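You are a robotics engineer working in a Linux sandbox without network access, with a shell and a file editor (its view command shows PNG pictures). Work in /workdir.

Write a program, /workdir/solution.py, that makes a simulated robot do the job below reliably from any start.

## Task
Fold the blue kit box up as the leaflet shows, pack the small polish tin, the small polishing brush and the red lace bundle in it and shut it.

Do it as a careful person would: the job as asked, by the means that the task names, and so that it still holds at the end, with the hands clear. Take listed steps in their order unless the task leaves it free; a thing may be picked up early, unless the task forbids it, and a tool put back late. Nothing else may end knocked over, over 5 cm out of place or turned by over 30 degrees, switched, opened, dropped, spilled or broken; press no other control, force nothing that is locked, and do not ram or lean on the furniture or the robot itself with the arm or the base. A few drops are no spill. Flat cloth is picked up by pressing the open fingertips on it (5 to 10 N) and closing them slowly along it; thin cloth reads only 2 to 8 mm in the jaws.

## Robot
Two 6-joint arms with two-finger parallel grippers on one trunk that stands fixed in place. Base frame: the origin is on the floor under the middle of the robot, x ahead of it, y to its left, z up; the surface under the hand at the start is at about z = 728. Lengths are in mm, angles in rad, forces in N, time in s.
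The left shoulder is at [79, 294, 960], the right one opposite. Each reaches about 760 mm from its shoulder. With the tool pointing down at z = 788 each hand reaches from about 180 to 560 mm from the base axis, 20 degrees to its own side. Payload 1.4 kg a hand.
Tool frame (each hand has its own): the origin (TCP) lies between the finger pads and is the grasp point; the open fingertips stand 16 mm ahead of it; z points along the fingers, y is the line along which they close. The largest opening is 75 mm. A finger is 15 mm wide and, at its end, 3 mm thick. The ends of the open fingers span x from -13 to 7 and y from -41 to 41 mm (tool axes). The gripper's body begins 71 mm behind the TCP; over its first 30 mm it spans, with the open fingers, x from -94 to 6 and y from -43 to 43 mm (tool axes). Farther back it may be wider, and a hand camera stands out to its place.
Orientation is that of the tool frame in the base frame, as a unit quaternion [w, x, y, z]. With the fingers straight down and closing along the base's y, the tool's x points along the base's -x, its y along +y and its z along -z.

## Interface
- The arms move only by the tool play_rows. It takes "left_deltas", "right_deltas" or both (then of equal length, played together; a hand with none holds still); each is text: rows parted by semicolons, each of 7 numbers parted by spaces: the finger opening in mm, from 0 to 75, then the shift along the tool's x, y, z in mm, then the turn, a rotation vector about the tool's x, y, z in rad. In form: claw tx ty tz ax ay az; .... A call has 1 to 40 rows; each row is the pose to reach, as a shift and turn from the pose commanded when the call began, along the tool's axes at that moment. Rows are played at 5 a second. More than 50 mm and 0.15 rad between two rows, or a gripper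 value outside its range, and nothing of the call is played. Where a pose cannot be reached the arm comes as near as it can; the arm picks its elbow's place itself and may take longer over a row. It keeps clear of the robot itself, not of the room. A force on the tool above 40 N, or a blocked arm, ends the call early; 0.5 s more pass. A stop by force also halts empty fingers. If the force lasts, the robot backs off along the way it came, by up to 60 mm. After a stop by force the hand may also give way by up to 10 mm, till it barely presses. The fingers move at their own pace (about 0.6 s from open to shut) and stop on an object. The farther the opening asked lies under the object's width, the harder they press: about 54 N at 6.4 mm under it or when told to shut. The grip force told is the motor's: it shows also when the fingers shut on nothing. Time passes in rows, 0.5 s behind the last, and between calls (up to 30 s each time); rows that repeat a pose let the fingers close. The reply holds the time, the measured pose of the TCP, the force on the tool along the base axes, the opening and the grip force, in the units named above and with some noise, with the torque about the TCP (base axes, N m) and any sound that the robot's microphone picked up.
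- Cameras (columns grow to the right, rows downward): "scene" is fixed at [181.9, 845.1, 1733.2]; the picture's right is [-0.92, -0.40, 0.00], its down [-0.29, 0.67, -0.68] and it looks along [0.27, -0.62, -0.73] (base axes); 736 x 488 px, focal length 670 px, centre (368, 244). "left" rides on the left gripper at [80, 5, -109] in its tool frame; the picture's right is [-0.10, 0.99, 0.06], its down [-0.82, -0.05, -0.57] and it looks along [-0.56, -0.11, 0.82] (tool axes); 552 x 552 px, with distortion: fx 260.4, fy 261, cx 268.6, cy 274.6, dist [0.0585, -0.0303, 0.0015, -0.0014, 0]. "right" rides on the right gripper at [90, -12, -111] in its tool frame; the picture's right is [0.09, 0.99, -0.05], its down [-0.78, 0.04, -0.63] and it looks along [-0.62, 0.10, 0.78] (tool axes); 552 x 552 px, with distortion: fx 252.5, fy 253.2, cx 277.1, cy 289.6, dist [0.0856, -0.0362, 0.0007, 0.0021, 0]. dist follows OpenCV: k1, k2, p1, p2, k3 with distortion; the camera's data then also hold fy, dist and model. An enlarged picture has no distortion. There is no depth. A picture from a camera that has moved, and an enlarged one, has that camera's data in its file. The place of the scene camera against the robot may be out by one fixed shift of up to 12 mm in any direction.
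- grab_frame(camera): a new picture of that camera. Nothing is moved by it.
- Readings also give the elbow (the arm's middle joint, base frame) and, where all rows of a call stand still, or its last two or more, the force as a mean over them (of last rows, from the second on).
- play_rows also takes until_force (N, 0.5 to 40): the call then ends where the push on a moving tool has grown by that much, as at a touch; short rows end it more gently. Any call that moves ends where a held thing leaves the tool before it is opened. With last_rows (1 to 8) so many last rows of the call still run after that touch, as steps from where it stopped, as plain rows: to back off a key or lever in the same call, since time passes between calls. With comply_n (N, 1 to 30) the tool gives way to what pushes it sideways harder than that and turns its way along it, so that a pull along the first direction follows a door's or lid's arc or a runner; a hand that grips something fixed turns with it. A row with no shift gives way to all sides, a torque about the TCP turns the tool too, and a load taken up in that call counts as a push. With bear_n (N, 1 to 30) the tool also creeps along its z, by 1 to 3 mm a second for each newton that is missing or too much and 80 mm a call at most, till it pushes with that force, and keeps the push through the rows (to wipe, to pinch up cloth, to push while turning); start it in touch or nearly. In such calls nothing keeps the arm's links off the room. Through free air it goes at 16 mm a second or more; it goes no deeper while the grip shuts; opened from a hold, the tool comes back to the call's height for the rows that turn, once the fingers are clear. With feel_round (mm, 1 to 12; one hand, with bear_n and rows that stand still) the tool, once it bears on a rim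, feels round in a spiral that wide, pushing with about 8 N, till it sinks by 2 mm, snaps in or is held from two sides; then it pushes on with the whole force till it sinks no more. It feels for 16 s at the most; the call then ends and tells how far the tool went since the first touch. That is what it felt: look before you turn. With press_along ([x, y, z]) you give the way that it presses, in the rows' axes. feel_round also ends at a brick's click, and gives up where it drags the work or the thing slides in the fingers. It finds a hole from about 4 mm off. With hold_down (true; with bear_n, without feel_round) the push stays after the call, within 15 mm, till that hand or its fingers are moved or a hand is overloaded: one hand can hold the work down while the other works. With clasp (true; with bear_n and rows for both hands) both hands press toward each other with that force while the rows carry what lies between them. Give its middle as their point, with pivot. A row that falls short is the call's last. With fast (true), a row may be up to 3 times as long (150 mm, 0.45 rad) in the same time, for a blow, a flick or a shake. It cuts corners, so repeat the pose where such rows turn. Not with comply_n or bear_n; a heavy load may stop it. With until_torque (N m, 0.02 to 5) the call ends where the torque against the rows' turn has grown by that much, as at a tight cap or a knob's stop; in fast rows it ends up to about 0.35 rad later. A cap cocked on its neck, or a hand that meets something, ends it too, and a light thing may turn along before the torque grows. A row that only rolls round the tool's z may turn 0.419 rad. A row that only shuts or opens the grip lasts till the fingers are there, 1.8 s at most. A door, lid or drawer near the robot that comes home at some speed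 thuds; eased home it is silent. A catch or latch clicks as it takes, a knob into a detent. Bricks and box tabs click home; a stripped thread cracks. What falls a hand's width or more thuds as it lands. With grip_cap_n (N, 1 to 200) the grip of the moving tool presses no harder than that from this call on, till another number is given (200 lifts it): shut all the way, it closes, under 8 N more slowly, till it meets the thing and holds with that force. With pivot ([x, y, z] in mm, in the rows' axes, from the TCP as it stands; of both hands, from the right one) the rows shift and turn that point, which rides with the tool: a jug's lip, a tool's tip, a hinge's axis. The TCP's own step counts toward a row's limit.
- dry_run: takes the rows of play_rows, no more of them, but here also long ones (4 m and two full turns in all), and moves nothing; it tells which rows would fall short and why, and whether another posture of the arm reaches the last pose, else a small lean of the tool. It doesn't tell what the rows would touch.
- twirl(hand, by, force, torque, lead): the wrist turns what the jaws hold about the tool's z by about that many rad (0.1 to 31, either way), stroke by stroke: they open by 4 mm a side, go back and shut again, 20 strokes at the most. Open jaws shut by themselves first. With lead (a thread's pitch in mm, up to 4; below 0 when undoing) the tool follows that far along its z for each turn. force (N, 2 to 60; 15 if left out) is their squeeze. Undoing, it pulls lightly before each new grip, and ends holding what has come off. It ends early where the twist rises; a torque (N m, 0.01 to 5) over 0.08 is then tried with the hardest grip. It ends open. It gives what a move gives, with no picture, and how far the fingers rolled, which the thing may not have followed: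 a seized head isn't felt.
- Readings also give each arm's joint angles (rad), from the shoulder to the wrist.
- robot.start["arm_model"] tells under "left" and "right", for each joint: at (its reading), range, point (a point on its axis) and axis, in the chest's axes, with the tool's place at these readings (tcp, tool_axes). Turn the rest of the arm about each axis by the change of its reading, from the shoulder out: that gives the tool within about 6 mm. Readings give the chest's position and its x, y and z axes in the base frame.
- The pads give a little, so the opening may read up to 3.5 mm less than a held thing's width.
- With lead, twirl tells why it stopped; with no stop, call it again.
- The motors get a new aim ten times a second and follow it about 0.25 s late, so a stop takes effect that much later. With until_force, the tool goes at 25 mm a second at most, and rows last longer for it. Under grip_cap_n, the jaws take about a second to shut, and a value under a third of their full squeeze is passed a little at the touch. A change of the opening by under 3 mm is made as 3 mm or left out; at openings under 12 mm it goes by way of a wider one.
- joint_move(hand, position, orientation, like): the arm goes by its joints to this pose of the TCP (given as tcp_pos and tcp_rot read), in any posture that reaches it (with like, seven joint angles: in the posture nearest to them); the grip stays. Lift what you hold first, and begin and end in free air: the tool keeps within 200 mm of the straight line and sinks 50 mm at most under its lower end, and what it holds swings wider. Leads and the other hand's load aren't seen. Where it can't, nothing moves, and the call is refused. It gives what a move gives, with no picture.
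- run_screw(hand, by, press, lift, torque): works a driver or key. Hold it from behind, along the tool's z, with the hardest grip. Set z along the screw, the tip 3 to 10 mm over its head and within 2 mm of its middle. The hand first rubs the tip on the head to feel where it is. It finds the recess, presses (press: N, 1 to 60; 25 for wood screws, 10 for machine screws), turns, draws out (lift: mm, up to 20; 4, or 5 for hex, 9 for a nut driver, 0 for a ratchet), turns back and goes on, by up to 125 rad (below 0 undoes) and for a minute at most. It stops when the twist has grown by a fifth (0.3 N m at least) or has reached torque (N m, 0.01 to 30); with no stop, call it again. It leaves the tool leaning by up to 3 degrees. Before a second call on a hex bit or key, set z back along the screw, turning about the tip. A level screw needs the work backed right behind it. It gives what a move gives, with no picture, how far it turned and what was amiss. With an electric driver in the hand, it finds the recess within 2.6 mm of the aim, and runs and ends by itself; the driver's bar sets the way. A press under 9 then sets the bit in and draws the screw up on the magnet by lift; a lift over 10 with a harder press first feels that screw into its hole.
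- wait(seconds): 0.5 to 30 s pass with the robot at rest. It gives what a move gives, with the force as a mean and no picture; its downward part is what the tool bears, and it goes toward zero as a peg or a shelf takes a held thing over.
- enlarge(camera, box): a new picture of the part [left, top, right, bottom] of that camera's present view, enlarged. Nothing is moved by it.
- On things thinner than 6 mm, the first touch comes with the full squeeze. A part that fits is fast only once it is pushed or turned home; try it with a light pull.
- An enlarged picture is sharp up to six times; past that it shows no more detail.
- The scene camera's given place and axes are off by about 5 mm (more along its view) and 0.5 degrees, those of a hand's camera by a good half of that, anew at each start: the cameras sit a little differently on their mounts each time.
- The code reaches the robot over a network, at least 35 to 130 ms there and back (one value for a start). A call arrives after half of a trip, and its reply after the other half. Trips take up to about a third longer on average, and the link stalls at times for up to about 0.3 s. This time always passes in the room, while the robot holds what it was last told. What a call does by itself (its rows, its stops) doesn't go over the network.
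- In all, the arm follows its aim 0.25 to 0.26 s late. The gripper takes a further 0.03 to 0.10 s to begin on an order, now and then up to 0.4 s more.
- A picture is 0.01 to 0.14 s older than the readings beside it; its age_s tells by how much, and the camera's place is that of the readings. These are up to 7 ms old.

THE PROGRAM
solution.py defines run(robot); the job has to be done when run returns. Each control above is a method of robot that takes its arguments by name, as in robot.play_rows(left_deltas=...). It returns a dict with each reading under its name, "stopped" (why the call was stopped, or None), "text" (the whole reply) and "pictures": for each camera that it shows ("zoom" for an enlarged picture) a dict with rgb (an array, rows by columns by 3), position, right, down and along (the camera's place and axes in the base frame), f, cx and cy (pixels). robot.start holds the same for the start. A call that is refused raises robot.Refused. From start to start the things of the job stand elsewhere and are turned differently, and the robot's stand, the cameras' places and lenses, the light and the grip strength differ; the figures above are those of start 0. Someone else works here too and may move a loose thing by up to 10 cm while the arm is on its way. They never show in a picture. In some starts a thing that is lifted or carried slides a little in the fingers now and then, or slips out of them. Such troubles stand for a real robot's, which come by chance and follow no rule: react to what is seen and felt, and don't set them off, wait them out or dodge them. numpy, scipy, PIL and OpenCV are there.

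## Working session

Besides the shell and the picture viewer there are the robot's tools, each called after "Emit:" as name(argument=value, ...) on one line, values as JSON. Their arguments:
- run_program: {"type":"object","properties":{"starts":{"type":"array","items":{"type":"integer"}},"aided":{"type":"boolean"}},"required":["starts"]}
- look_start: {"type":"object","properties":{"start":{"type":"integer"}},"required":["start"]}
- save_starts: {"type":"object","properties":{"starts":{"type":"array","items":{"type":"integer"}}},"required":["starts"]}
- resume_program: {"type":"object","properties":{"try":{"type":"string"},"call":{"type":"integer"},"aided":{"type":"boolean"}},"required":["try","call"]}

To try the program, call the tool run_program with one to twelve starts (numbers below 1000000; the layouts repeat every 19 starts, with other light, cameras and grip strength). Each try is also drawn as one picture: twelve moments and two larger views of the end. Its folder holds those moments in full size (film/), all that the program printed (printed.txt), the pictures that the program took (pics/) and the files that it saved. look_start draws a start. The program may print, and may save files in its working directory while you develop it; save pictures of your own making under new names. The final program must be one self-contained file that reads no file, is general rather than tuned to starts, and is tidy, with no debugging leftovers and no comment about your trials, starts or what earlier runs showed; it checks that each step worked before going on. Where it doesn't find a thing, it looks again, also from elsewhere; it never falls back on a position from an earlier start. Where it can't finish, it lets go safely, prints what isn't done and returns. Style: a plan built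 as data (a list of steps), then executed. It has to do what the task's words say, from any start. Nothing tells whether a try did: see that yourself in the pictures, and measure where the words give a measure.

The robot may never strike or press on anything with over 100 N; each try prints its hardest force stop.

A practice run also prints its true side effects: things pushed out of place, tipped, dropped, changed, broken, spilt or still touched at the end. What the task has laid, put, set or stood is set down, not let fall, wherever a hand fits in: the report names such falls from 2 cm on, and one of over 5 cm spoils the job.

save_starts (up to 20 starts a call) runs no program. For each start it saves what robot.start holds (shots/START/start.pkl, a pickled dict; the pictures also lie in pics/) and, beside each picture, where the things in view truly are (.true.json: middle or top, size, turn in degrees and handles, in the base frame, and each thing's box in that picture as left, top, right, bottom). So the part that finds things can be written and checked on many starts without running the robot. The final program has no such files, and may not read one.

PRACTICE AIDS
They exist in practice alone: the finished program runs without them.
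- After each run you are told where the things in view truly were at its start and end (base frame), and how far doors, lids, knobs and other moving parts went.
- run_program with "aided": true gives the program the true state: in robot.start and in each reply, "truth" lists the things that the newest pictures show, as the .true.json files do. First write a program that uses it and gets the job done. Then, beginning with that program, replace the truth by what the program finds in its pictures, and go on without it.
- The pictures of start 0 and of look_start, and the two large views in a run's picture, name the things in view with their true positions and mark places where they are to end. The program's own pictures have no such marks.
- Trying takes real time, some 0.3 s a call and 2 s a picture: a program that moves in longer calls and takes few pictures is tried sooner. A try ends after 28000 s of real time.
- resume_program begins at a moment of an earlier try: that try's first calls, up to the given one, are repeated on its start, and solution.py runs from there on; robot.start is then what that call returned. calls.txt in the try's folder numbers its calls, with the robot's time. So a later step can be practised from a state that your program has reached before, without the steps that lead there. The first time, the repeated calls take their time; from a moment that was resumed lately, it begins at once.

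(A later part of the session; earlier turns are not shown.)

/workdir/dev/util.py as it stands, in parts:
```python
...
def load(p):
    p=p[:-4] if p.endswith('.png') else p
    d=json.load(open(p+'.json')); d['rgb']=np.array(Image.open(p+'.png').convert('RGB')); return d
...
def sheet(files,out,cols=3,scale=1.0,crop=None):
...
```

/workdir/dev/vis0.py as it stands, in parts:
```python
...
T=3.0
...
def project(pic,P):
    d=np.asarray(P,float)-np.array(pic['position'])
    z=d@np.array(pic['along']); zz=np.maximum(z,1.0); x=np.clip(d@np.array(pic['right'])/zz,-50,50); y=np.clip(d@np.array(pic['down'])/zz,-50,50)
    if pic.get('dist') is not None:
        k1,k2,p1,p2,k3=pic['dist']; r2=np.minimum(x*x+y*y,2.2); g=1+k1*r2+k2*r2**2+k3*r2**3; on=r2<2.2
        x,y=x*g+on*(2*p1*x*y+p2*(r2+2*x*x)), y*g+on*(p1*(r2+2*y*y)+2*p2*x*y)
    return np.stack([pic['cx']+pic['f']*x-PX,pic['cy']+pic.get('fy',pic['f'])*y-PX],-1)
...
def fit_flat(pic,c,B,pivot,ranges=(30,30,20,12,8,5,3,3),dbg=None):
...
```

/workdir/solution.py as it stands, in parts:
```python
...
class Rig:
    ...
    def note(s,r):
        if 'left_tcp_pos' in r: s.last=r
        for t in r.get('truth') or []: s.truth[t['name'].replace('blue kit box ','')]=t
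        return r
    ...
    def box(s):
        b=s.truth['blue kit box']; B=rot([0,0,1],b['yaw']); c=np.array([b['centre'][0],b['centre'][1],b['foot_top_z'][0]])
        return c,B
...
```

```bash
cd /workdir/dev; python3 t5.py | cut -c1-220; cat t4.py e5.py | cut -c1-250; cat ../start0/pics/000_left.json; python3 -c "
import pickle
d=pickle.load(open('../shots/6/start.pkl','rb')); print({k:v for k,v in d['pictures']['left'].items() if k!='rgb'})"
```

```text
1.7mm 0.52d 17.3 | 1.5mm 0.36d 11.7 ['off', 'shift', 'cam']
1.5mm 0.41d 10.6 | 1.4mm 0.29d 9.3 ['off', 'base', 'cam']
1.7mm 0.52d 17.3 | 1.5mm 0.36d 11.7 ['off', 'shift', 'tool']
1.6mm 0.46d 14.6 | 1.5mm 0.31d 10.0 ['off', 'shift', 'cam', 'sag']
1.7mm 0.44d 14.6 | 1.5mm 0.30d 10.0 ['off', 'shift', 'cam', 'gain']
1.4mm 0.46d 11.5 | 1.1mm 0.34d 5.3 ['off', 'shift', 'cam', 'lash']
1.7mm 0.49d 17.0 | 1.5mm 0.34d 11.4 ['off', 'shift', 'cam', 'glash']
1.6mm 0.42d 13.8 | 1.4mm 0.29d 10.0 ['off', 'shift', 'cam', 'sag', 'gain']
1.6mm 0.42d 13.6 | 1.5mm 0.29d 10.3 ['off', 'shift', 'cam', 'sag', 'sin']
1.3mm 0.37d 7.4 | 1.0mm 0.26d 3.4 ['off', 'shift', 'cam', 'sag', 'gain', 'lash']
1.6mm 0.42d 13.7 | 1.4mm 0.29d 9.9 ['off', 'shift', 'cam', 'sag', 'gain', 'glash']
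1.6mm 0.43d 13.5 | 1.5mm 0.29d 10.0 ['off', 'shift', 'cam', 'sag', 'gain', 'len']
1.3mm 0.29d 8.8 | 1.3mm 0.23d 8.0 ['off', 'base', 'tool', 'sag', 'gain']
1.6mm 0.43d 14.0 | 1.4mm 0.29d 9.7 ['off', 'shift', 'cam', 'sag', 'sin', 'sin2']
006_start17 left
 off [ -0.3 -17.3  -2.   36.9 -28.9 -33.1] sh [11.4  4.1 -3.1] cam [ 1.8 -0.7 -0.  -5.   1.5  1.5] 
 sag [  0.    2.3   0.4   1.7 -17.1 -18.4] gain [-11.  -18.3  -6.6  -8.7 -19.8  -1.3] lash [-2.6 -1.1  0.2 -0.5 -0.8 -0.9] gl [ 0.  -0.5 -0.1  3.7  0.4 -5.2]
006_start17 right
 off [-12.3 -17.5  12.6 -19.7  14.5  -1.8] sh [-1.3 -0.  -0.2] cam [-1.   4.1 -0.9  0.6 -0.3 -3.3] 
 sag [ 0.   1.8 -0.7  7.1  1.1 -2.3] gain [ -0.3 -11.8  -5.4  -1.7  -3.9   1.7] lash [-2.7 -1.  -0.2 -0.5 -1.4 -1.6] gl [ 0.  -0.5  0.4  7.5  0.7  1. ]
1.3mm 0.36d 7.3 | 1.0mm 0.26d 3.4 ['off', 'shift', 'cam', 'sag', 'gain', 'lash', 'glash']
from k import *
from util import sheet
dbg=[];data={}
for run,c,yaw in [('005_start17',[291,3,738.6],-94),('005_start6',[394,36,739.3],-90)]:
  for h in SIDE:
    print(run,h); D=data[run,h]=[]
    for e in pickle.load(open(f'../runs/{run}/log.pkl','rb')):
        if e['h']!=h or 'pic' not in e: continue
        r=e['r2'] if h+'_tcp_pos' in e['r2'] else e['r']
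        p=np.array(r[h+'_tcp_pos']); R=q2R(r[h+'_tcp_rot'])
        x,sd,n,med=fit_flat(e['pic'],np.array(c,float),rot([0,0,1],yaw),p,dbg=dbg)
        a=joints(h,r[h+'_joint angles']); D.append((a,x,sd,ik(h,*e["cmd"][:2])[0]-a))
        if 0: print(np.round(a,1),'dp',-x[:3],'drot',-np.degrees(x[3:]),'tool',-np.degrees(R.T@x[3:]),'sd',sd[:3],n,round(med,2))
print(e['r'].keys())
pickle.dump(data,open('/tmp/cal.pkl','wb'))
sheet(dbg[::11],'/tmp/a.png',4,0.7)
def run(robot):
    g=Rig2(robot); c,B=g.box(); W=lambda x,y,z: c+B@np.array([x,y,z],float); V=lambda *v:B@np.array(v,float)
    def ang(): g.note(robot.grab_frame(camera='scene')); return [g.truth[n]['now'] for n in ('front wall','wall top','inner wall')]
    G=B@rz(np.pi/2); RL=rot([1,0,0],-35)@rot([0,0,1],-70)@DOWN
    g.mv(left=[tp(W(-10,20,50),RL)],right=[tp([300,-150,830],rot([0,0,1],90)@DOWN,75)],hold=4); g.fix('left')
    g.mv(left=[tp(W(-10,20,3),RL),tp(W(-10,20,3),RL,0,(0,0,-15))],step=8)
    def arc(a,r,R,op,F,off,Ft=0):
        a=np.radians(a); u=np.array([0,-np.cos(a),np.sin(a)]); t=np.array([0,np.sin(a),np.cos(a)]); return tp(W(*(np.array([10,-66.5,1])+r*u)),R,op,V(*(-F*u+Ft*t)),off)
    fin=lambda: B.T@(g.true('right')[0]+g.true('right')[1]@off-c)
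    for lean,op,F,k in [(15,50,5,0),(10,75,4,0)]:
        R=G@rot([0,1,0],-lean)@rot([0,0,1],90)@DOWN; off=(0,op/2,16)
        g.mv(right=[tp(W(10,-175,60),R,op,off=off),tp(W(10,-170,15),R,op,off=off)],hold=4); g.fix('right')
        g.mv(right=[tp(W(10,-168,1),R,op,off=off),tp(W(10,-168,0),R,op,(0,0,-4),off=off)],step=5); 
        g.mv(right=[tp(W(10,-161,0),R,op,V(0,2,-4),off=off),tp(W(10,-161,0),R,op,V(0,F,-4),off=off)],step=4); print('in',fin())
        for a in (3,6,10,15,20,25,30,40,50,60):
            g.mv(right=[arc(a,94,R,op,F,off,min(1.5,.5+a/15))],step=4,hold=0); n=ang(); print(a,fin(),B.T@push(g,'right'),n)
            if n[0]<1 and a>10: break
        g.mv(right=[arc(a,94,R,op,0,off),arc(a,110,R,op,0,off)],step=5); print('rel',ang())
        robot.wait(seconds=10); a=ang(); print('10s',a)
        if a[0]>6: break
    else: return
    op=0; off=(0,-2,16); R=G@rot([0,1,0],-30)@rot([0,0,1],90)@DOWN
    g.mv(right=[arc(60,120,R,0,0,off),arc(30,120,R,0,0,off),arc(10,115,R,0,0,off),arc(10,85,R,0,0,off),arc(30,40,R,0,0,off)],step=10)
    last=30
    for top in (70,100,130,150):
        for a in (top-30,top):
            g.mv(right=[arc(b,35,R,op,0,off) for b in range(last,a+1,10)],step=3); last=a; print(a,fin(),B.T@push(g,'right'),ang())
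        g.mv(right=[arc(b,35,R,op,0,off) for b in range(top,29,-10)]+[arc(10,85,R,0,0,off)],step=5); print('rel',ang()); last=30
    robot.wait(seconds=30); print('30s',ang()); g.zoom(W(0,-80,10),80)
{"position": [261.9, 204.3, 1046.1], "right": [0.1119, 0.992, -0.0581], "down": [0.8154, -0.0584, 0.576], "along": [0.568, -0.1118, -0.8154], "f": 260.4, "cx": 268.6, "cy": 274.6, "fy": 261.0, "dist": [0.0585, -0.0303, 0.0015, -0.0014, 0], "model": "radial", "age_s": 0.051}{'position': array([ 218.8,  259.1, 1057.2]), 'right': array([0.1951, 0.9808, 0.0016]), 'down': array([ 0.7803, -0.1563,  0.6056]), 'along': array([ 0.5943, -0.1169, -0.7957]), 'f': 243.5, 'cx': 264.5, 'cy': 265.7, 'fy': 243.5, 'dist': array([ 0.055 , -0.0118, -0.    , -0.0016,  0.    ]), 'model': 'radial', 'age_s': 0.047}
```

```bash
cd /workdir/dev; head -5 ../runs/016_start15/calls.txt | cut -c1-200; mkdir -p old; mv e?.py t?.py t10.py old/; cat > core.py <<'EOF'
"""Folds a flat mailer box, packs three shoe-care things in it and shuts it."""
from dataclasses import dataclass, field, replace

import cv2
import numpy as np
from scipy.spatial.transform import Rotation

LEFT, RIGHT = HANDS = ('left', 'right')
OTHER = {LEFT: RIGHT, RIGHT: LEFT}
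SIDE = {LEFT: 1.0, RIGHT: -1.0}
X, Y, Z = np.eye(3)


class Failed(Exception):
    """A step did not have the effect that it should have."""


# ---------------------------------------------------------------- geometry

def vec(*values):
    return np.array(values, float)


def unit(v):
    return np.asarray(v, float) / np.linalg.norm(v)


def exp(turn):
    return cv2.Rodrigues(np.asarray(turn, float))[0]


def log(matrix):
    return Rotation.from_matrix(matrix).as_rotvec()


def rot(axis, degrees):
    return exp(unit(axis) * np.radians(degrees))


def wrap(degrees):
    return (degrees + 180) % 360 - 180


def limit(v, size):
    return v * min(1.0, size / (np.linalg.norm(v) + 1e-9))


# -------------------------------------------------------------------- arms

TIP = 16.0                                  # from the TCP to the fingertips
WRIST_TO_TIP = vec(44, 0, 166.3 + TIP)
DOWN = np.diag([-1.0, 1.0, -1.0])
STIFFNESS = vec(80, 80, 80, 10, 10, 10) * 1e3               # N mm / rad
FRICTION = vec([6.5, 21, 10, 13, 10, 11], [5.5, 21, 17, 13, 11, 11]) * 1e-3
JOINT_LOW = vec(-2.0, -1.5, 0.38, -1.5, -1.5, -2.02)
JOINT_HIGH = vec(2.0, 2.0, 3.0, 1.5, 1.5, 2.02)

# What parts the readings from the true pose, and the spread of each part.
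OFFSET, LASH, SAG, GAIN, MOUNT, LENS = (slice(i, i + 6) for i in range(0, 36, 6))
ERROR_SPREAD = np.r_[[.03] * 6, [.001] * 6, .002, .002, .002, .015, .015, .02, [.012] * 6,
                     8, 8, 8, .008, .008, .008, 2.5, 2.5, 2.5, .005, .005, .005]
ERROR_MEAN = np.r_[[0] * 6, -.0026, -.001, 0, -.0005, -.001, -.001, [0] * 24]


@dataclass
class Goal:
    """Where the point between the fingertips is to be, and what it is to press with."""
    tip: np.ndarray
    axes: np.ndarray
    gap: float
    force: np.ndarray = field(default_factory=lambda: np.zeros(3))

    def towards(self, other, share):
        return Goal(self.tip + (other.tip - self.tip) * share,
                    self.axes @ exp(log(self.axes.T @ other.axes) * share), other.gap,
                    self.force + (other.force - self.force) * share)

    def shifted(self, by):
        return replace(self, tip=self.tip + by, force=np.zeros(3))


class Arm:
    """One arm's kinematics, its calibration and what it was last told."""

    def __init__(self, name, reply):
        self.name, self.side = name, SIDE[name]
        self.foot = vec(60, 300 * self.side, 960)
        self.error = ERROR_MEAN.copy()
        self.friction = FRICTION.copy()
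        self.sense = np.zeros(6)
        self.read(reply)
        self.command = self.forward(self.joints)
        self.goal = Goal(*self.pose(), float(np.clip(self.gap, 0, 75)))

    def read(self, reply):
        q, s = reply[self.name + '_joint angles'], self.side
        self.joints = vec(-s * q[0], q[1], q[3], q[4], s * (q[5] - np.pi / 2), s * q[6])
        self.gap = reply[self.name + '_opening']

    def chain(self, q):
        """A point on each joint's axis, the axes, and the pose of the fingertips."""
        swing = exp(Z * q[0])
        shoulder = self.foot + swing @ vec(20, 0, 0)
        elbow = shoulder + swing @ exp(Y * q[1]) @ vec(0, 0, 264)
        cuff = elbow + swing @ exp(Y * (q[1] + q[2] - np.pi / 2)) @ vec(245, 0, 60)
        pitch = swing @ exp(Y * (q[1] + q[2] + q[3] - np.pi))
        wrist = cuff - 74 * pitch[:, 2]
        axes = pitch @ exp(X * q[4]) @ exp(Z * q[5]) @ DOWN
        return (np.array([self.foot, shoulder, elbow, cuff, wrist, wrist]),
                np.array([Z, swing[:, 1], swing[:, 1], swing[:, 1], pitch[:, 0], -axes[:, 2]]),
                wrist + axes @ WRIST_TO_TIP, axes)

    def forward(self, q):
        return self.chain(q)[2:]

    def inverse(self, tip, axes):
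        wrist = tip - axes @ WRIST_TO_TIP - self.foot
        swing = np.arctan2(wrist[1], wrist[0])
        back = exp(-Z * swing)
        m = back @ axes @ DOWN
        pitch = np.arctan2(m[0, 2], m[2, 2])
        x, _, z = back @ wrist + exp(Y * pitch) @ vec(0, 0, 74) - vec(20, 0, 0)
        upper, fore = 264, np.hypot(245, 60)
        bend = np.arccos(np.clip((x * x + z * z - upper ** 2 - fore ** 2) / (2 * upper * fore), -1, 1))
        lift = np.arctan2(x, z) - np.arctan2(fore * np.sin(bend), upper + fore * np.cos(bend))
        elbow = bend + np.arctan2(60, 245)
        return vec(swing, lift, elbow, pitch + np.pi - lift - elbow,
                   -np.arcsin(np.clip(m[1, 2], -1, 1)), np.arctan2(m[1, 0], m[1, 1]))

    def jacobian(self, q):
        points, directions, tip, _ = self.chain(q)
        return np.cross(directions, tip - points).T

    def causes(self, q, sense):
        """What each joint's misreading grows with: nothing, direction, load and angle."""
        p, directions, _, axes = self.chain(q)
        masses = [(1, 1.47, (p[1] + p[2]) / 2), (2, .98, (p[2] + p[3]) / 2), (3, .47, p[4]),
                  (4, .4, p[4]), (5, .7, p[4] + axes @ vec(10, 0, 85))]
        load = sum((np.cross(at - p, -.00981 * kg * Z) * directions).sum(1) * (np.arange(6) <= link)
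                   for link, kg, at in masses)
        return np.array([np.ones(6), sense, load, q - vec(-.6 * self.side, .6, 1.6, .5, 0, 0)])

    def misreading(self, q, sense):
        return (self.causes(q, sense) * self.error[:24].reshape(4, 6)).sum(0)

    def pose(self, q=None, sense=None):
        """The true pose of the fingertips at these readings (the latest, if none are given)."""
        q, sense = (self.joints, self.sense) if q is None else (q, sense)
        tip, axes = self.forward(q + self.misreading(q, sense))
        shift, turn = self.error[MOUNT][:3], exp(self.error[MOUNT][3:])
        return self.foot + shift + turn @ (tip - self.foot), turn @ axes

    def solve(self, goal):
        """The readings at which the fingertips truly are at the goal."""
        shift, turn = self.error[MOUNT][:3], exp(self.error[MOUNT][3:])
        q = self.inverse(self.foot + turn.T @ (goal.tip - self.foot - shift), turn.T @ goal.axes)
        return q - self.misreading(q - self.error[OFFSET], self.sense)

    def reaches(self, goal):
        q = self.solve(goal)
        return bool(np.all((q > JOINT_LOW) & (q < JOINT_HIGH)))

    def orders(self, goals):
        """Poses to command so that the soft, sticking joints follow the goals."""
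        last, out = self.solve(self.goal), []
        for goal in goals:
            q = self.solve(goal)
            self.sense = np.clip(self.sense + (q - last) / .002, -1, 1)
            last = q = self.solve(goal)
            lead = (self.friction[0] * (1 + self.sense) - self.friction[1] * (1 - self.sense)) / 2
            out.append((*self.forward(q + lead + goal.force @ self.jacobian(q) / STIFFNESS), goal.gap))
        return out

    def rows(self, orders):
        origin, axes = self.command[0] - TIP * self.command[1][:, 2], self.command[1]
        return ';'.join(' '.join(f'{v:.5f}' for v in (gap, *(tip - TIP * r[:, 2] - origin) @ axes, *log(axes.T @ r)))
                        for tip, r, gap in orders)

    def learn_friction(self):
        """After a free move: how far each joint came to rest short of its order."""
        short = (self.inverse(*self.command) - self.joints) * self.sense
        for j in np.flatnonzero(np.abs(self.sense) == 1):
            way = int(self.sense[j] < 0)
            self.friction[way, j] += .3 * np.clip(short[j] - self.friction[way, j], -.006, .006)

    def balls(self, goal):
        """Spheres (x, y, z, radius) that cover the hand and the forearm."""
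        half = goal.gap / 2
        local = [(-44, 0, -131, 35), (-44, 0, -181, 36), (20, 0, -124, 12), (55, 0, -131, 12), (90, 0, -134, 24)]
        for s in (1, -1):
            local += [(-3, s * (half + 2), -8, 8), (-12, s * (half + 4), -31, 14), (-25, s * (half + 4), -61, 22),
                      (-15, s * 30, -91, 25), (-70, s * 30, -91, 25)]
        local = np.array(local)
        p = self.chain(self.inverse(goal.tip, goal.axes))[0]
        links = [(p[3] + p[4]) / 2, *np.linspace(p[3], p[2], 7)]
        return np.r_[np.c_[local[:, :3] @ goal.axes.T + goal.tip, local[:, 3]], np.c_[links, [36] * 8]]


def body_clearance(balls):
    """The room between spheres and the plate that the arms stand on."""
    ahead, off = balls[:, 0] - 170, np.maximum(792 - balls[:, 2], balls[:, 2] - 864)
    return (np.hypot(np.maximum(ahead, 0), np.maximum(off, 0)) - balls[:, 3]).min()


def clearance(a, b):
    return (np.linalg.norm(a[:, None, :3] - b[None, :, :3], axis=2) - a[:, None, 3] - b[None, :, 3]).min()


class Rig:
    """Moves both arms in true base-frame coordinates."""

    def __init__(self, robot):
        self.robot = robot
        self.arms = {hand: Arm(hand, robot.start) for hand in HANDS}

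    def read(self, reply):
        for arm in self.arms.values():
            arm.read(reply)
        return reply

    def move(self, paths, step=20, turn=.08, hold=1):
        """Takes each hand through its list of goals; the hands keep in step."""
        goals = {hand: [self.arms[hand].goal] for hand in paths}
        for i in range(max(map(len, paths.values()))):
            legs = {hand: (goals[hand][-1], path[min(i, len(path) - 1)]) for hand, path in paths.items()}
            count = int(max(max(np.linalg.norm(b.tip - a.tip) / step, np.linalg.norm(log(a.axes.T @ b.axes)) / turn,
                                np.linalg.norm(b.force - a.force) / 2) for a, b in legs.values())) + 1
            for hand, (a, b) in legs.items():
                goals[hand] += [a.towards(b, (k + 1) / count) for k in range(count)]
        orders = {}
        for hand, path in goals.items():
            orders[hand] = self.arms[hand].orders(path[1:])
            orders[hand] += orders[hand][-1:] * hold
            self.arms[hand].goal = path[-1]
        self.play(orders)

    def play(self, orders):
        """Sends the orders, cut into rows that are short enough."""
        rows = {hand: [Goal(*self.arms[hand].command, 0)] for hand in orders}
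        for row in zip(*orders.values()):
            legs = {hand: (rows[hand][-1], Goal(*order)) for hand, order in zip(orders, row)}
            count = int(max(max(np.linalg.norm(b.tip - a.tip) / 46, np.linalg.norm(log(a.axes.T @ b.axes)) / .145)
                            for a, b in legs.values())) + 1
            for hand, (a, b) in legs.items():
                rows[hand] += [a.towards(b, (k + 1) / count) for k in range(count)]
        for first in range(1, max(map(len, rows.values())), 40):
            part = {hand: [(g.tip, g.axes, g.gap) for g in rows[hand][first:first + 40]] for hand in rows}
            reply = self.read(self.robot.play_rows(
                **{hand + '_deltas': self.arms[hand].rows(part[hand]) for hand in part}))
            for hand in part:
                self.arms[hand].command = part[hand][-1][:2]
            short = [line for line in reply['text'].split('\n') if 'out of reach' in line]
            if reply['stopped'] or short:
                raise Failed(f'a move was cut short ({reply["stopped"] or short[0]})')

    def push(self, hand, goals, ways, most, settle=2):
        """Follows the goals against a resistance along the ways, with as much force as that takes."""
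        arm = self.arms[hand]
        along, across = 0.0, np.zeros(3)
        for goal, way in [*zip(goals, ways)] + [(goals[-1], ways[-1])] * settle:
            across = limit(across - way * (across @ way), 2)
            self.move({hand: [replace(goal, force=goal.force + along * way + across)]}, step=6)
            j = arm.jacobian(arm.joints)
            more = .6 * np.linalg.solve(j / STIFFNESS @ j.T, goal.tip - arm.pose()[0])
            along = np.clip(along + more @ way, -goal.force @ way - 1, most - goal.force @ way)
            across += more
EOF
cat > flat.py <<'EOF'

from scipy.spatial.transform import Rotation as Rot
EOF
cat vis0.py >> flat.py; cat > x0.py <<'EOF'

import pickle,base64,time
np.set_printoptions(precision=1, suppress=True, linewidth=200)
HAND0=np.array([[0,-1,0],[-1,0,0],[0,0,-1.]]).T
def aim(lean=0,az=0,spin=0): return rot(Z,az)@rot(Y,lean)@rot(Z,spin-az)@HAND0
class Count:
    def __init__(s,r): s.r=r; s.n=0; s.start=r.start; s.Refused=r.Refused
    def __getattr__(s,k):
        def f(**kw): s.n+=1; return getattr(s.r,k)(**kw)
        return f
class Job:
    def __init__(s,robot):
        s.rig=Rig(robot); s.truth={}; s.note(robot.start); s.views={h:[] for h in HANDS}
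    def note(s,r):
        s.seen={t['name'].replace('blue kit box ',''):t for t in r.get('truth') or []}; s.truth.update(s.seen); b=s.truth['blue kit box']
        if not hasattr(s,'z'): s.z=(b['foot_top_z'][0]+b['foot_top_z'][1]-3+b['centre'][2]-1.5)/3
        ax=[t['axis'] for n,t in s.seen.items() if n=='front wall']
        s.yaw=b['yaw']
        if ax: s.yaw+=wrap(np.degrees(np.arctan2(ax[0][1],ax[0][0]))+180-s.yaw)
        s.c=vec(*b['centre'][:2],s.z); s.B=rot(Z,s.yaw); return r
    def see(s,tag='',cam='scene',zoom=None):
        r=s.note(s.rig.robot.grab_frame(camera=cam) if zoom is None else s.zoom(*zoom)); b=s.truth['blue kit box']
        print(tag,b['centre'],round(s.yaw,1),b.get('tilt'),{k:v['now'] for k,v in s.seen.items() if abs(v.get('now',0))>1})
    def zoom(s,P,w=100):
        u,v=project(s.scene,s.c+s.B@vec(*P)); return s.rig.robot.enlarge(camera='scene',box=[int(max(0,u-w)),int(max(0,v-w*.66)),int(min(736,u+w)),int(min(488,v+w*.66))])
    def M(s,h): return s.B@np.diag([-SIDE[h],1,1])
    def goal(s,h,P,R,gap=0,F=(0,0,0),at=(0,0,0)):
        M=s.M(h); return Goal(s.c+M@(vec(*P)-R@vec(*at)),M@R@np.diag([1,-SIDE[h],1]),gap,M@vec(*F))
    def where(s,h,at=(0,0,0)):
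        p,R=s.rig.arms[h].pose(); return s.M(h).T@(p+R@(vec(*at)*[1,-SIDE[h],1])-s.c)
    def rep(s,h,at=(0,0,0),tag=''):
        a=s.rig.arms[h]; print(' ',tag,h[0],s.where(h,at),'lag',s.M(h).T@(a.goal.tip-a.pose()[0]),'F',s.M(h).T@a.goal.force,'gap',a.gap)
    def calibrate(s):
        s.scene={k:v for k,v in s.rig.robot.start['pictures']['scene'].items() if k!='rgb'}
        for P,R in [((130,0,120),aim(0,0,20)),((130,-40,60),aim(10,0,90)),((90,0,60),aim(45,20,20)),((100,40,100),aim(35,-50,40)),((90,30,50),aim(20,-40,-10))]:
            s.rig.move({h:[s.goal(h,P,R,60)] for h in HANDS},hold=4,step=30,turn=.12)
            for h in HANDS:
                a=s.rig.arms[h]; a.learn_friction(); pic=s.rig.robot.grab_frame(camera=h)['pictures'][h]; p,R_=a.forward(a.joints)
                x,A,n,med=fit_flat(pic,s.c,s.B,p)
                if n>60: s.views[h].append((a.joints,a.sense,p-exp(-x[3:])@x[:3],exp(-x[3:])@R_,np.linalg.inv(np.linalg.inv(A+1e-9*np.eye(6))+np.diag([.3,.3,.3,.002,.002,.002])**2)))
        for h in HANDS:
            a=s.rig.arms[h]
            for it in range(4):
                H=np.diag(ERROR_SPREAD**-2.); G=H@(ERROR_MEAN-a.error); rs=[]
                for q,se,p,R,Wt in s.views[h]:
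                    P,A,t,Ra=a.chain(q); J=np.r_[a.jacobian(q),A.T]
                    F=np.concatenate([J*c for c in a.causes(q,se)]+[np.block([[np.eye(3),np.cross(np.eye(3),t-P[0]).T],[np.zeros((3,3)),np.eye(3)]]),np.block([[Ra,np.cross(Ra.T,Ra@[-85,0,126]).T],[np.zeros((3,3)),Ra]])],1)
                    pp,RR=a.pose(q,se); r=np.r_[p-pp,log(R@RR.T)]-F[:,LENS]@a.error[LENS]; H+=F.T@Wt@F; G+=F.T@Wt@r; rs.append(r@Wt@r)
                a.error=a.error+np.linalg.solve(H,G)
            print('cal',h,np.array(rs),a.friction*1e3); a.goal=Goal(*a.pose(),a.goal.gap)
    def travel(s,goals,top=90):
        paths={}
        for h,g in goals.items():
            a=s.rig.arms[h].goal; up=lambda g:g.shifted(Z*max(0,s.z+top-g.tip[2]))
            paths[h]=[up(a),up(g),g]
        s.rig.move(paths,step=25,turn=.12,hold=2)
def run(robot):
    robot=Count(robot)
    if STATE: j,robot.n,k0=pickle.loads(base64.b64decode(STATE)),*STATE_AT; job=Job.__new__(Job); job.__dict__=j; arms=job.rig; job.rig=Rig.__new__(Rig); job.rig.robot=robot; job.rig.arms={}
    else: job=Job(robot); k0=0; arms={}
    for h,d in arms.items(): a=job.rig.arms[h]=Arm.__new__(Arm); a.__dict__=d; a.goal=Goal(**a.goal)
    for k,(f,*args) in enumerate(PLAN):
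        if k<k0: continue
        print('##',k,f.__name__,*args); f(job,*args)
        pickle.dump((dict(job.__dict__,rig={h:dict(a.__dict__,goal=a.goal.__dict__) for h,a in job.rig.arms.items()}),robot.n),open(f'ck{k+1}.pkl','wb'))
EOF
cat > mk.py <<'EOF'
"""mk.py file... [@run:step]  -> solution.py (optionally with a checkpoint embedded)"""
import sys,pickle,base64,glob
src=''; st='\nSTATE=None\n'
for a in sys.argv[1:]:
    if a[0]=='@':
        r,k=a[1:].split(':'); d=glob.glob(f'/workdir/runs/{int(r):03d}_*')[0] if r.isdigit() else '/workdir/runs/'+r; j,n=pickle.load(open(f'{d}/ck{k}.pkl','rb'))
        st=f'\nSTATE={base64.b64encode(pickle.dumps(j))!r}\nSTATE_AT=({n},{k})\n'; print('resume',d.split('/')[-1],'call',n)
    else: src+=open(f'/workdir/dev/{a}.py').read()
open('/workdir/solution.py','w').write(src+st); compile(src,'s','exec')
EOF
cat > x1.py <<'EOF'
def hold(s,h,P,R,N=20):
    s.rig.move({h:[s.goal(h,(*P,3),R,20),s.goal(h,(*P,3),R,20,(0,0,-N))]},step=6)
def unhold(s,h):
    a=s.rig.arms[h]; s.rig.move({h:[a.goal.shifted(0*Z),a.goal.shifted(15*Z)]},step=6)
def sweep(s,h,o,axis,u0,angles,r,R,gap,at,F,most,settle=2):
    G=[];Wy=[]
    for a in angles:
        u=rot(axis,a)@u0; n=np.cross(axis,u); G.append(s.goal(h,vec(*o)+r*u-1.5*n,R(a) if callable(R) else R,gap,n*(F(a) if callable(F) else F),at(n) if callable(at) else at)); Wy.append(s.M(h)@n)
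    s.rig.push(h,G,Wy,most,settle)
def lift_ear(s,h):
    o=OTHER[h]; RH=aim(25,0,90); R=aim(8,-90,90); at=(0,30,0)
    s.travel({o:s.goal(o,(25,-30,20),RH,20),h:s.goal(h,(115,-129,15),R,60,at=at)})
    hold(s,o,(25,-30),RH); s.rep(o)
    def arc(a,F,Ft,r=58):
        u=rot(-X,a)@-Y; n=np.cross(-X,u); return s.goal(h,vec(115,-63.2,1.5)+r*u-1.5*n,R,60,-F*u+Ft*n,at)
    s.rig.move({h:[arc(0,0,0,65),arc(0,0,-2,65)]},step=5); s.rep(h,at)
    s.rig.move({h:[arc(0,1,-2),arc(0,5,-1.5)]},step=4); s.rep(h,at)
    s.rig.move({h:[arc(a,4.5,min(a*.07,1.4)) for a in range(4,46,4)]},step=5); s.rep(h,at); s.see('up',h)
    s.rig.move({h:[arc(44,0,0,70)]},step=5); s.see('rel',h)
def side(s,h):
    R=aim(50,25,25); at=(0,-20,0)
    s.rig.move({h:[s.goal(h,(150,-110,60),R,40,at=at),s.goal(h,(148,-105,8),R,40,at=at)]},turn=.12); s.rep(h,at)
    s.rig.move({h:[s.goal(h,(146,-105,2),R,40,(0,0,-1),at),s.goal(h,(132,-105,2),R,40,(0,0,-1),at)]},step=5); s.rep(h,at); s.see('in',h)
    s.rig.push(h,[s.goal(h,(132,y,2),R,40,(-.5,1,-1),at) for y in(-90,-78,-66,-50,-30,-10)],[s.M(h)@Y]*6,6,0); s.rep(h,at); s.see('under',h)
    sweep(s,h,(96.5,-10,1.5),-Y,X,(12,30,50,70,90,104,114),34,R,40,at,6,14); s.rep(h,at); s.see('top',h)
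    s.rig.move({h:[s.goal(h,(96.5,-10,36),R,40,(-1,0,0),at),s.goal(h,(112,-10,40),R,40,at=at),s.goal(h,(115,-10,65),R,40,at=at)]},step=5); s.see('rel',h)
    unhold(s,OTHER[h])
PLAN=[(Job.calibrate,),(lift_ear,RIGHT),(side,RIGHT),(lift_ear,LEFT),(side,LEFT)]
EOF
python3 mk.py core flat x0 x1
```

```text
1 5.4 s play_rows
2 5.5 s grab_frame
3 5.7 s grab_frame
4 10.0 s play_rows
5 13.6 s play_rows
```

Emit:
run_program(starts=[6], aided=true)

```text
start 6: the program ran to its end; ended at 119 s after 77 calls; force stops 0; side effects: none; picture: runs/017_start6/film.png
truly, at the start (base frame, mm): blue kit box middle [394.0, 36.0, 741.0], turned -90.0 degrees; small polish tin middle [453.0, 265.0, 749.0], turned 18.0 degrees; blue kit box inside top [396.0, 36.0, 742.0], turned -90.0 degrees; small polishing brush middle [353.0, 343.0, 750.0], turned 163.0 degrees; red lace bundle middle [319.0, -270.0, 748.0], turned -14.0 degrees; blue kit box right front ear middle [302.0, -83.0, 741.0], turned to -0.0 degrees (shut 90.0, open 0.0); blue kit box wall top middle [279.0, 37.0, 741.0], turned to -0.0 degrees (shut 90.0, open 0.0); blue kit box inner wall middle [254.0, 37.0, 741.0], turned to 0.0 degrees (shut 90.0, open 0.0); blue kit box front wall middle [305.0, 36.0, 741.0], turned to -0.0 degrees (shut 90.0, open 0.0); blue kit box left front ear middle [303.0, 155.0, 741.0], turned to -0.0 degrees (shut 90.0, open 0.0); blue kit box right side middle [393.0, -83.0, 741.0], turned to 0.0 degrees (shut 90.0, open 0.0); blue kit box left side middle [395.0, 155.0, 741.0], turned to 0.0 degrees (shut 90.0, open 0.0); blue kit box left back ear middle [484.0, 154.0, 741.0], turned to 0.0 degrees (shut 90.0, open 0.0); blue kit box right back ear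 middle [482.0, -84.0, 741.0], turned to 0.0 degrees (shut 90.0, open 0.0); blue kit box back wall middle [483.0, 35.0, 741.0], turned to -0.0 degrees (shut 90.0, open 0.0); blue kit box left lid wing middle [571.0, 143.0, 741.0], turned to 0.0 degrees (shut 90.0, open 0.0)
truly, at the end (base frame, mm): blue kit box middle [404.0, 44.0, 741.0], turned -84.0 degrees; small polish tin middle [453.0, 265.0, 749.0], turned 18.0 degrees; blue kit box inside top [405.0, 44.0, 742.0], turned -84.0 degrees; small polishing brush middle [353.0, 343.0, 750.0], turned 163.0 degrees; red lace bundle middle [319.0, -270.0, 748.0], turned -14.0 degrees; blue kit box front wall middle [315.0, 34.0, 741.0], turned to 0.0 degrees (shut 90.0, open 0.0); blue kit box left side middle [390.0, 162.0, 741.0], turned to 0.0 degrees (shut 90.0, open 0.0); blue kit box wall top middle [289.0, 31.0, 741.0], turned to -0.0 degrees (shut 90.0, open 0.0); blue kit box right side middle [417.0, -75.0, 743.0], turned to 4.9 degrees (shut 90.0, open 0.0); blue kit box right front ear middle [326.0, -85.0, 743.0], turned to 0.7 degrees (shut 90.0, open 0.0); blue kit box inner wall middle [264.0, 28.0, 741.0], turned to -0.0 degrees (shut 90.0, open 0.0); blue kit box left front ear middle [299.0, 152.0, 741.0], turned to 0.8 degrees (shut 90.0, open 0.0); blue kit box back wall middle [492.0, 54.0, 741.0], turned to 0.0 degrees (shut 90.0, open 0.0); blue kit box left back ear middle [478.0, 172.0, 741.0], turned to 0.0 degrees (shut 90.0, open 0.0); blue kit box right back ear middle [505.0, -64.0, 743.0], turned to 0.0 degrees (shut 90.0, open 0.0); blue kit box left lid wing middle [566.0, 172.0, 741.0], turned to 0.0 degrees (shut 90.0, open 0.0)
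truly, parts that move: blue kit box right front ear turns from 90 (shut) to 0 (open) degrees: -0 at the start, -0 to 0.8 on the way, 0.7 at the end; blue kit box wall top turns from 90 (shut) to 0 (open) degrees: -0 at the start, -0 to -0 on the way, -0 at the end; blue kit box inner wall turns from 90 (shut) to 0 (open) degrees: 0 at the start, 0 to 0 on the way, -0 at the end; blue kit box front wall turns from 90 (shut) to 0 (open) degrees: -0 at the start, -0 to -0 on the way, 0 at the end; blue kit box left front ear turns from 90 (shut) to 0 (open) degrees: -0 at the start, -0 to 0.9 on the way, 0.8 at the end; blue kit box right side turns from 90 (shut) to 0 (open) degrees: 0 at the start, 0 to 4.9 on the way, 4.9 at the end; blue kit box left side turns from 90 (shut) to 0 (open) degrees: 0 at the start, 0 to 2.7 on the way, 0 at the end; blue kit box left back ear turns from 90 (shut) to 0 (open) degrees: 0 at the start, 0 to 0 on the way, 0 at the end
## 0 calibrate
cal left [0.4 0.8 0.5 0.3 0.5] [[ 5.1 16.5 10.9 11.2  9.2 11.4]
 [ 2.9 22.1 12.  12.7  9.6 10.6]]
cal right [0.2 0.3 0.2 0.7 0.3] [[ 6.2 19.6 11.5 11.7 12.4  9.6]
 [ 5.2 22.6 16.3 10.2 10.5  9.9]]
## 1 lift_ear right
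   l [ 28.  -32.4   2.6] lag [-3.   2.4  0.4] F [  0.   0. -20.] gap 19.9
   r [ 114.7 -131.4    1.4] lag [ 0.4  3.2 -1.3] F [ 0.  0. -2.] gap 60.0
   r [ 115.1 -119.1    1.4] lag [-0.1 -2.1 -1.5] F [-0.   5.  -1.5] gap 60.2
   r [119.  -92.4  39.3] lag [ -4.1 -13.3  -0.1] F [ 0.   4.2 -2.1] gap 60.0
up [394.0, 36.0, 741.0] -90.6 0 {}
rel [394.0, 36.0, 741.0] -90.6 0 {}
## 2 side right
   r [ 148.8 -103.6    5.8] lag [-0.7 -1.3  2.3] F [0. 0. 0.] gap 40.1
   r [ 140.7 -101.3    3.3] lag [-8.2 -4.  -1.1] F [ 0.  0. -1.] gap 40.1
in [394.0, 36.0, 741.0] -90.6 0 {}
   r [140.3 -38.4   3.4] lag [-7.3 26.5 -1.2] F [-2.4  4.6 -1.5] gap 39.8
under [403.0, 44.0, 741.0] -83.1 0 {}
   r [83.6 -8.4 34.5] lag [ 0.4 -1.7 -1.4] F [ 0.8 -0.1  0.3] gap 40.1
top [403.0, 44.0, 741.0] -83.1 0 {'right side': 4.9}
rel [403.0, 44.0, 741.0] -83.1 0 {'right side': 4.9}
## 3 lift_ear left
   r [ 27.1 -31.8   2.2] lag [-2.1  1.8  0.8] F [  0.   0. -20.] gap 19.9
   l [ 115.7 -129.5   -0.5] lag [-0.8  1.3  0.6] F [ 0.  0. -2.] gap 60.0
   l [ 114.7 -120.3   -0.3] lag [ 0.3 -0.9  0.4] F [-0.   5.  -1.5] gap 60.5
   l [120.4 -93.   38.9] lag [ -5.4 -12.7   0.4] F [ 0.   4.2 -2.1] gap 60.0
up [403.0, 44.0, 741.0] -83.1 0 {'right side': 4.9}
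rel [403.0, 44.0, 741.0] -83.1 0 {'right side': 4.9}
## 4 side left
   l [ 149.  -104.3    4. ] lag [-0.9 -0.8  4. ] F [0. 0. 0.] gap 40.1
   l [ 140.4 -111.8    1.5] lag [-7.8  6.4  0.8] F [ 0.  0. -1.] gap 40.1
in [403.0, 44.0, 741.0] -83.1 0 {'right side': 4.9}
   l [141.8 -62.4   5.4] lag [-8.8 49.2 -3.4] F [-2.5  5.7 -0.7] gap 40.1
under [404.0, 44.0, 741.0] -83.1 0 {'left side': 2.7, 'right side': 4.9}
   l [83.6 -9.8 32.8] lag [ 0.5 -0.4  0.3] F [ 0.2 -0.2  1. ] gap 40.1
top [404.0, 44.0, 741.0] -83.7 0 {'right side': 4.9}
rel [404.0, 44.0, 741.0] -83.7 0 {'right side': 4.9}
```

```bash
cd /workdir/dev; cat > x2.py <<'EOF'
def ear_test(s,h):
    o=OTHER[h]; RH=aim(25,0,90)
    s.travel({o:s.goal(o,(25,-30,20),RH,20),h:s.goal(h,(115,-110,50),aim(8,-90,90),60)})
    hold(s,o,(25,-30),RH)
    rd=s.rig.read
    def read(r): s.last={t['name'][13:]:t.get('now') for t in r['truth']}; return rd(r)
    s.rig.read=read
    for lean,gap,N in((8,60,4.5),(20,60,4.5)):
        R=aim(lean,-90,90); at=(0,gap/2,0)
        def arc(a,F,Ft,r=58):
            u=rot(-X,a)@-Y; n=np.cross(-X,u); return s.goal(h,vec(115,-63.2,1.5)+r*u-1.5*n,R,gap,-F*u+Ft*n,at)
        s.rig.move({h:[arc(20,0,0,70),arc(0,0,0,65),arc(0,0,-2,65)]},step=5); s.rep(h,at)
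        s.rig.move({h:[arc(0,1,-3),arc(0,N,-3)]},step=4); s.rep(h,at); s.see(zoom=((115,-120,10),30))
        for a in range(0,40,3):
            s.rig.move({h:[arc(a,N,min(a*.07,1.4))]},step=5,hold=0); s.rep(h,at,(a,s.last.get('right front ear')))
            if a in(6,15): s.see(zoom=((115,-120,10),30))
            if a>10 and s.truth['right front ear']['now']<2: break
        s.rig.move({h:[arc(a,0,0,70)]},step=5)
PLAN=[PLAN[0],(ear_test,RIGHT)]
EOF
python3 mk.py core flat x0 x1 x2 @17:1
```

```text
resume 017_start6 call 15
```

Emit:
resume_program(try="017_start6", call=15, aided=true)

```text
start 6: the program ran to its end; ended at 58 s after 34 calls; force stops 0; side effects: kit box is still touched; picture: runs/018_start6/film.png
truly, at the start (base frame, mm): blue kit box middle [394.0, 36.0, 741.0], turned -90.0 degrees; small polish tin middle [453.0, 265.0, 749.0], turned 18.0 degrees; blue kit box inside top [396.0, 36.0, 742.0], turned -90.0 degrees; small polishing brush middle [353.0, 343.0, 750.0], turned 163.0 degrees; red lace bundle middle [319.0, -270.0, 748.0], turned -14.0 degrees; blue kit box right front ear middle [302.0, -83.0, 741.0], turned to -0.0 degrees (shut 90.0, open 0.0); blue kit box wall top middle [279.0, 37.0, 741.0], turned to -0.0 degrees (shut 90.0, open 0.0); blue kit box inner wall middle [254.0, 37.0, 741.0], turned to 0.0 degrees (shut 90.0, open 0.0); blue kit box front wall middle [305.0, 36.0, 741.0], turned to -0.0 degrees (shut 90.0, open 0.0); blue kit box left front ear middle [303.0, 155.0, 741.0], turned to -0.0 degrees (shut 90.0, open 0.0); blue kit box right side middle [393.0, -83.0, 741.0], turned to 0.0 degrees (shut 90.0, open 0.0); blue kit box left side middle [395.0, 155.0, 741.0],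 turned to 0.0 degrees (shut 90.0, open 0.0); blue kit box left back ear middle [484.0, 154.0, 741.0], turned to 0.0 degrees (shut 90.0, open 0.0); blue kit box right back ear middle [482.0, -84.0, 741.0], turned to 0.0 degrees (shut 90.0, open 0.0); blue kit box back wall middle [483.0, 35.0, 741.0], turned to -0.0 degrees (shut 90.0, open 0.0); blue kit box left lid wing middle [571.0, 143.0, 741.0], turned to 0.0 degrees (shut 90.0, open 0.0)
truly, at the end (base frame, mm): blue kit box middle [395.0, 36.0, 741.0], turned -90.0 degrees; small polish tin middle [453.0, 265.0, 749.0], turned 18.0 degrees; blue kit box inside top [397.0, 36.0, 742.0], turned -90.0 degrees; small polishing brush middle [353.0, 343.0, 750.0], turned 163.0 degrees; red lace bundle middle [319.0, -270.0, 748.0], turned -14.0 degrees; blue kit box right front ear middle [304.0, -83.0, 741.0], turned to 1.1 degrees (shut 90.0, open 0.0); blue kit box front wall middle [306.0, 36.0, 741.0], turned to 0.0 degrees (shut 90.0, open 0.0); blue kit box wall top middle [280.0, 36.0, 741.0], turned to -0.0 degrees (shut 90.0, open 0.0); blue kit box left side middle [395.0, 155.0, 741.0], turned to 0.0 degrees (shut 90.0, open 0.0); blue kit box left front ear middle [303.0, 155.0, 741.0], turned to 0.0 degrees (shut 90.0, open 0.0); blue kit box inner wall middle [255.0, 36.0, 741.0], turned to -0.0 degrees (shut 90.0, open 0.0); blue kit box right side middle [396.0, -83.0, 741.0], turned to 0.0 degrees (shut 90.0, open 0.0); blue kit box back wall middle [484.0, 36.0, 741.0], turned to 0.0 degrees (shut 90.0, open 0.0); blue kit box left back ear middle [483.0, 155.0, 741.0], turned to 0.0 degrees (shut 90.0, open 0.0); blue kit box right back ear middle [484.0, -83.0, 741.0], turned to 0.0 degrees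 (shut 90.0, open 0.0); blue kit box lid middle [568.0, 37.0, 741.0], turned to -0.0 degrees (shut 90.0, open 0.0)
truly, parts that move: blue kit box right front ear turns from 90 (shut) to 0 (open) degrees: -0 at the start, -0 to 13.1 on the way, 1.1 at the end; blue kit box wall top turns from 90 (shut) to 0 (open) degrees: -0 at the start, -0 to -0 on the way, -0 at the end; blue kit box inner wall turns from 90 (shut) to 0 (open) degrees: 0 at the start, 0 to 0 on the way, -0 at the end; blue kit box front wall turns from 90 (shut) to 0 (open) degrees: -0 at the start, -0 to -0 on the way, 0 at the end; blue kit box left front ear turns from 90 (shut) to 0 (open) degrees: -0 at the start, -0 to -0 on the way, 0 at the end; blue kit box right side turns from 90 (shut) to 0 (open) degrees: 0 at the start, 0 to 0 on the way, 0 at the end; blue kit box left side turns from 90 (shut) to 0 (open) degrees: 0 at the start, 0 to 0 on the way, 0 at the end; blue kit box left back ear turns from 90 (shut) to 0 (open) degrees: 0 at the start, 0 to 0 on the way, 0 at the end
## 1 ear_test right
   r [ 116.5 -131.     1.4] lag [-1.3  2.8 -1.1] F [ 0.  0. -2.] gap 60.0
   r [ 116.  -121.4    1.1] lag [-0.8  0.1 -0.7] F [-0.   4.5 -3. ] gap 60.2
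 [394.0, 36.0, 741.0] -90.6 0 {}
  (0, 0.0) r [ 115.9 -119.5    1.1] lag [-0.7 -1.7 -1. ] F [-0.   4.5  0. ] gap 60.2
  (3, 2.8) r [ 115.7 -118.6    4.6] lag [-0.6 -2.6 -1.6] F [ 0.   4.5 -0. ] gap 60.5
  (6, 3.8) r [ 116.  -118.9    5.6] lag [-0.9 -2.2  0.5] F [ 0.   4.5 -0.1] gap 60.2
 [394.0, 36.0, 741.0] -90.6 0 {'right front ear': 4.0}
  (9, 7.6) r [ 115.6 -118.5    9.3] lag [-0.5 -2.2 -0.3] F [ 0.   4.5 -0.1] gap 60.2
  (12, 10.3) r [ 116.1 -118.    12.3] lag [-1.  -2.2 -0.3] F [-0.   4.6 -0.1] gap 60.2
  (15, 11.2) r [ 115.4 -117.5   13.7] lag [-0.3 -2.1  1.3] F [ 0.   4.6 -0.2] gap 60.2
 [394.0, 36.0, 741.0] -90.6 0 {'right front ear': 11.2}
  (18, 12.1) r [ 116.8 -118.2   14.4] lag [-1.7 -0.6  3.6] F [ 0.   4.7 -0.2] gap 60.0
  (21, 13.1) r [ 117.4 -117.7   15.9] lag [-2.2 -0.2  5.1] F [ 0.   4.7 -0.3] gap 60.0
  (24, 0.1) r [ 120.8 -110.9   17.8] lag [-5.3 -5.8  5.7] F [ 0.   4.7 -0.6] gap 59.8
  (27, 0.1) r [ 122.4 -110.6   18.3] lag [-6.8 -4.9  8. ] F [ 0.   4.6 -0.8] gap 59.8
  (30, 0.1) r [ 122.5 -109.8   19.4] lag [-6.9 -4.3  9.5] F [-0.   4.6 -1. ] gap 60.0
  (33, 0.1) r [ 124.1 -110.2   20.5] lag [-8.5 -2.4 11.2] F [-0.   4.5 -1.3] gap 59.8
  (36, 0.1) r [123.9 -99.6  31.9] lag [ -8.7 -11.2   1.5] F [ 0.   4.5 -1.5] gap 60.0
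  (39, 0.1) r [120.1 -93.3  36.3] lag [ -5.1 -15.7  -1. ] F [ 0.   4.4 -1.7] gap 60.0
   r [ 117.4 -130.5    2. ] lag [-2.3  2.2 -1.8] F [ 0.  0. -2.] gap 60.0
   r [ 117.7 -129.3    1.8] lag [-2.2  7.9 -1. ] F [-0.   4.5 -3. ] gap 60.5
 [394.0, 36.0, 741.0] -90.6 0 {}
  (0, 0.1) r [ 113.7 -117.6    3.2] lag [ 1.4 -3.6 -3.4] F [-0.   4.5  0. ] gap 60.2
  (3, 0.8) r [ 113.6 -117.6    4.2] lag [ 1.5 -3.6 -1.4] F [ 0.   4.5 -0. ] gap 60.2
  (6, 2.6) r [ 113.4 -117.4    6.4] lag [ 1.7 -3.6 -0.5] F [ 0.   4.5 -0.1] gap 60.2
 [395.0, 36.0, 741.0] -90.0 0 {'right front ear': 2.6}
  (9, 1.1) r [ 114.2 -115.4    9.3] lag [ 1.4 -5.2 -0.6] F [ 0.   4.5 -0.1] gap 59.8
  (12, 1.1) r [ 115.3 -115.    10.4] lag [ 0.7 -5.1  1.4] F [ 0.   4.6 -0.1] gap 59.8
  (15, 1.1) r [ 116.7 -115.7   12.6] lag [-0.5 -3.8  2.2] F [ 0.   4.6 -0.2] gap 59.8
 [395.0, 36.0, 741.0] -90.0 0 {'right front ear': 1.1}
```

```bash
cd /workdir/dev; python3 - <<'EOF'
s=open('x0.py').read()
s=s.replace("""    for h,d in arms.items():""","""    rd=job.rig.read
    def read(r): job.now={t['name'][13:]:t.get('now') for t in r['truth']}; return rd(r)
    job.rig.read=read
    for h,d in arms.items():""")
open('x0.py','w').write(s)
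EOF
cat > x2.py <<'EOF'
def ear_test(s,h):
    o=OTHER[h]; RH=aim(25,0,90)
    s.travel({o:s.goal(o,(25,-30,20),RH,20),h:s.goal(h,(115,-110,50),aim(8,-90,90),60)})
    hold(s,o,(25,-30),RH,25)
    for lean,gap,N in((8,60,2.5),(4,60,3.5),(0,0,3),(0,0,5),(0,0,8),(5,0,5),(-10,0,5),(-15,0,5)):
        R=aim(lean,-90,90); at=(0,gap/2 if gap else -3,0)
        def arc(a,F,Ft,r=58):
            u=rot(-X,a)@-Y; n=np.cross(-X,u); return s.goal(h,vec(115,-63.2,1.5)+r*u-1.5*n,R,gap,-F*u+Ft*n,at)
        s.rig.move({h:[arc(20,0,0,66),arc(0,0,0,63),arc(0,0,-1,63)]},step=5)
        s.rig.move({h:[arc(0,2,-1),arc(0,N,-1)]},step=4); s.rig.move({h:[arc(0,N,-4)]},step=4); print(lean,gap,N,s.where(h,at),end=' ')
        for a in (0,6,12,18,18,18,18,18,18):
            s.rig.move({h:[arc(a,N,min(a*.07,1.4))]},step=5,hold=0); e=s.now['right front ear']; d=rot(X,e)@(s.where(h,at)-[115,-63.2,1.5]); print('%.0f:%.1f/%.1f'%(e,d[1]+58,d[2]+1.5),end=' ')
            if a>10 and e<2: break
        print()
        s.rig.move({h:[arc(0,0,0),arc(0,0,0,66)] if e>2 else [arc(18,0,0)]},step=5)
PLAN=[PLAN[0],(ear_test,RIGHT)]
EOF
python3 mk.py core flat x0 x1 x2 @17:1; python3 -c "
from util import *
import glob
sheet(sorted(glob.glob('../runs/018_start6/pics/*zoom*.png'))[:3],'/tmp/a.png',3,.6)"
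```

```text
resume 017_start6 call 15
```

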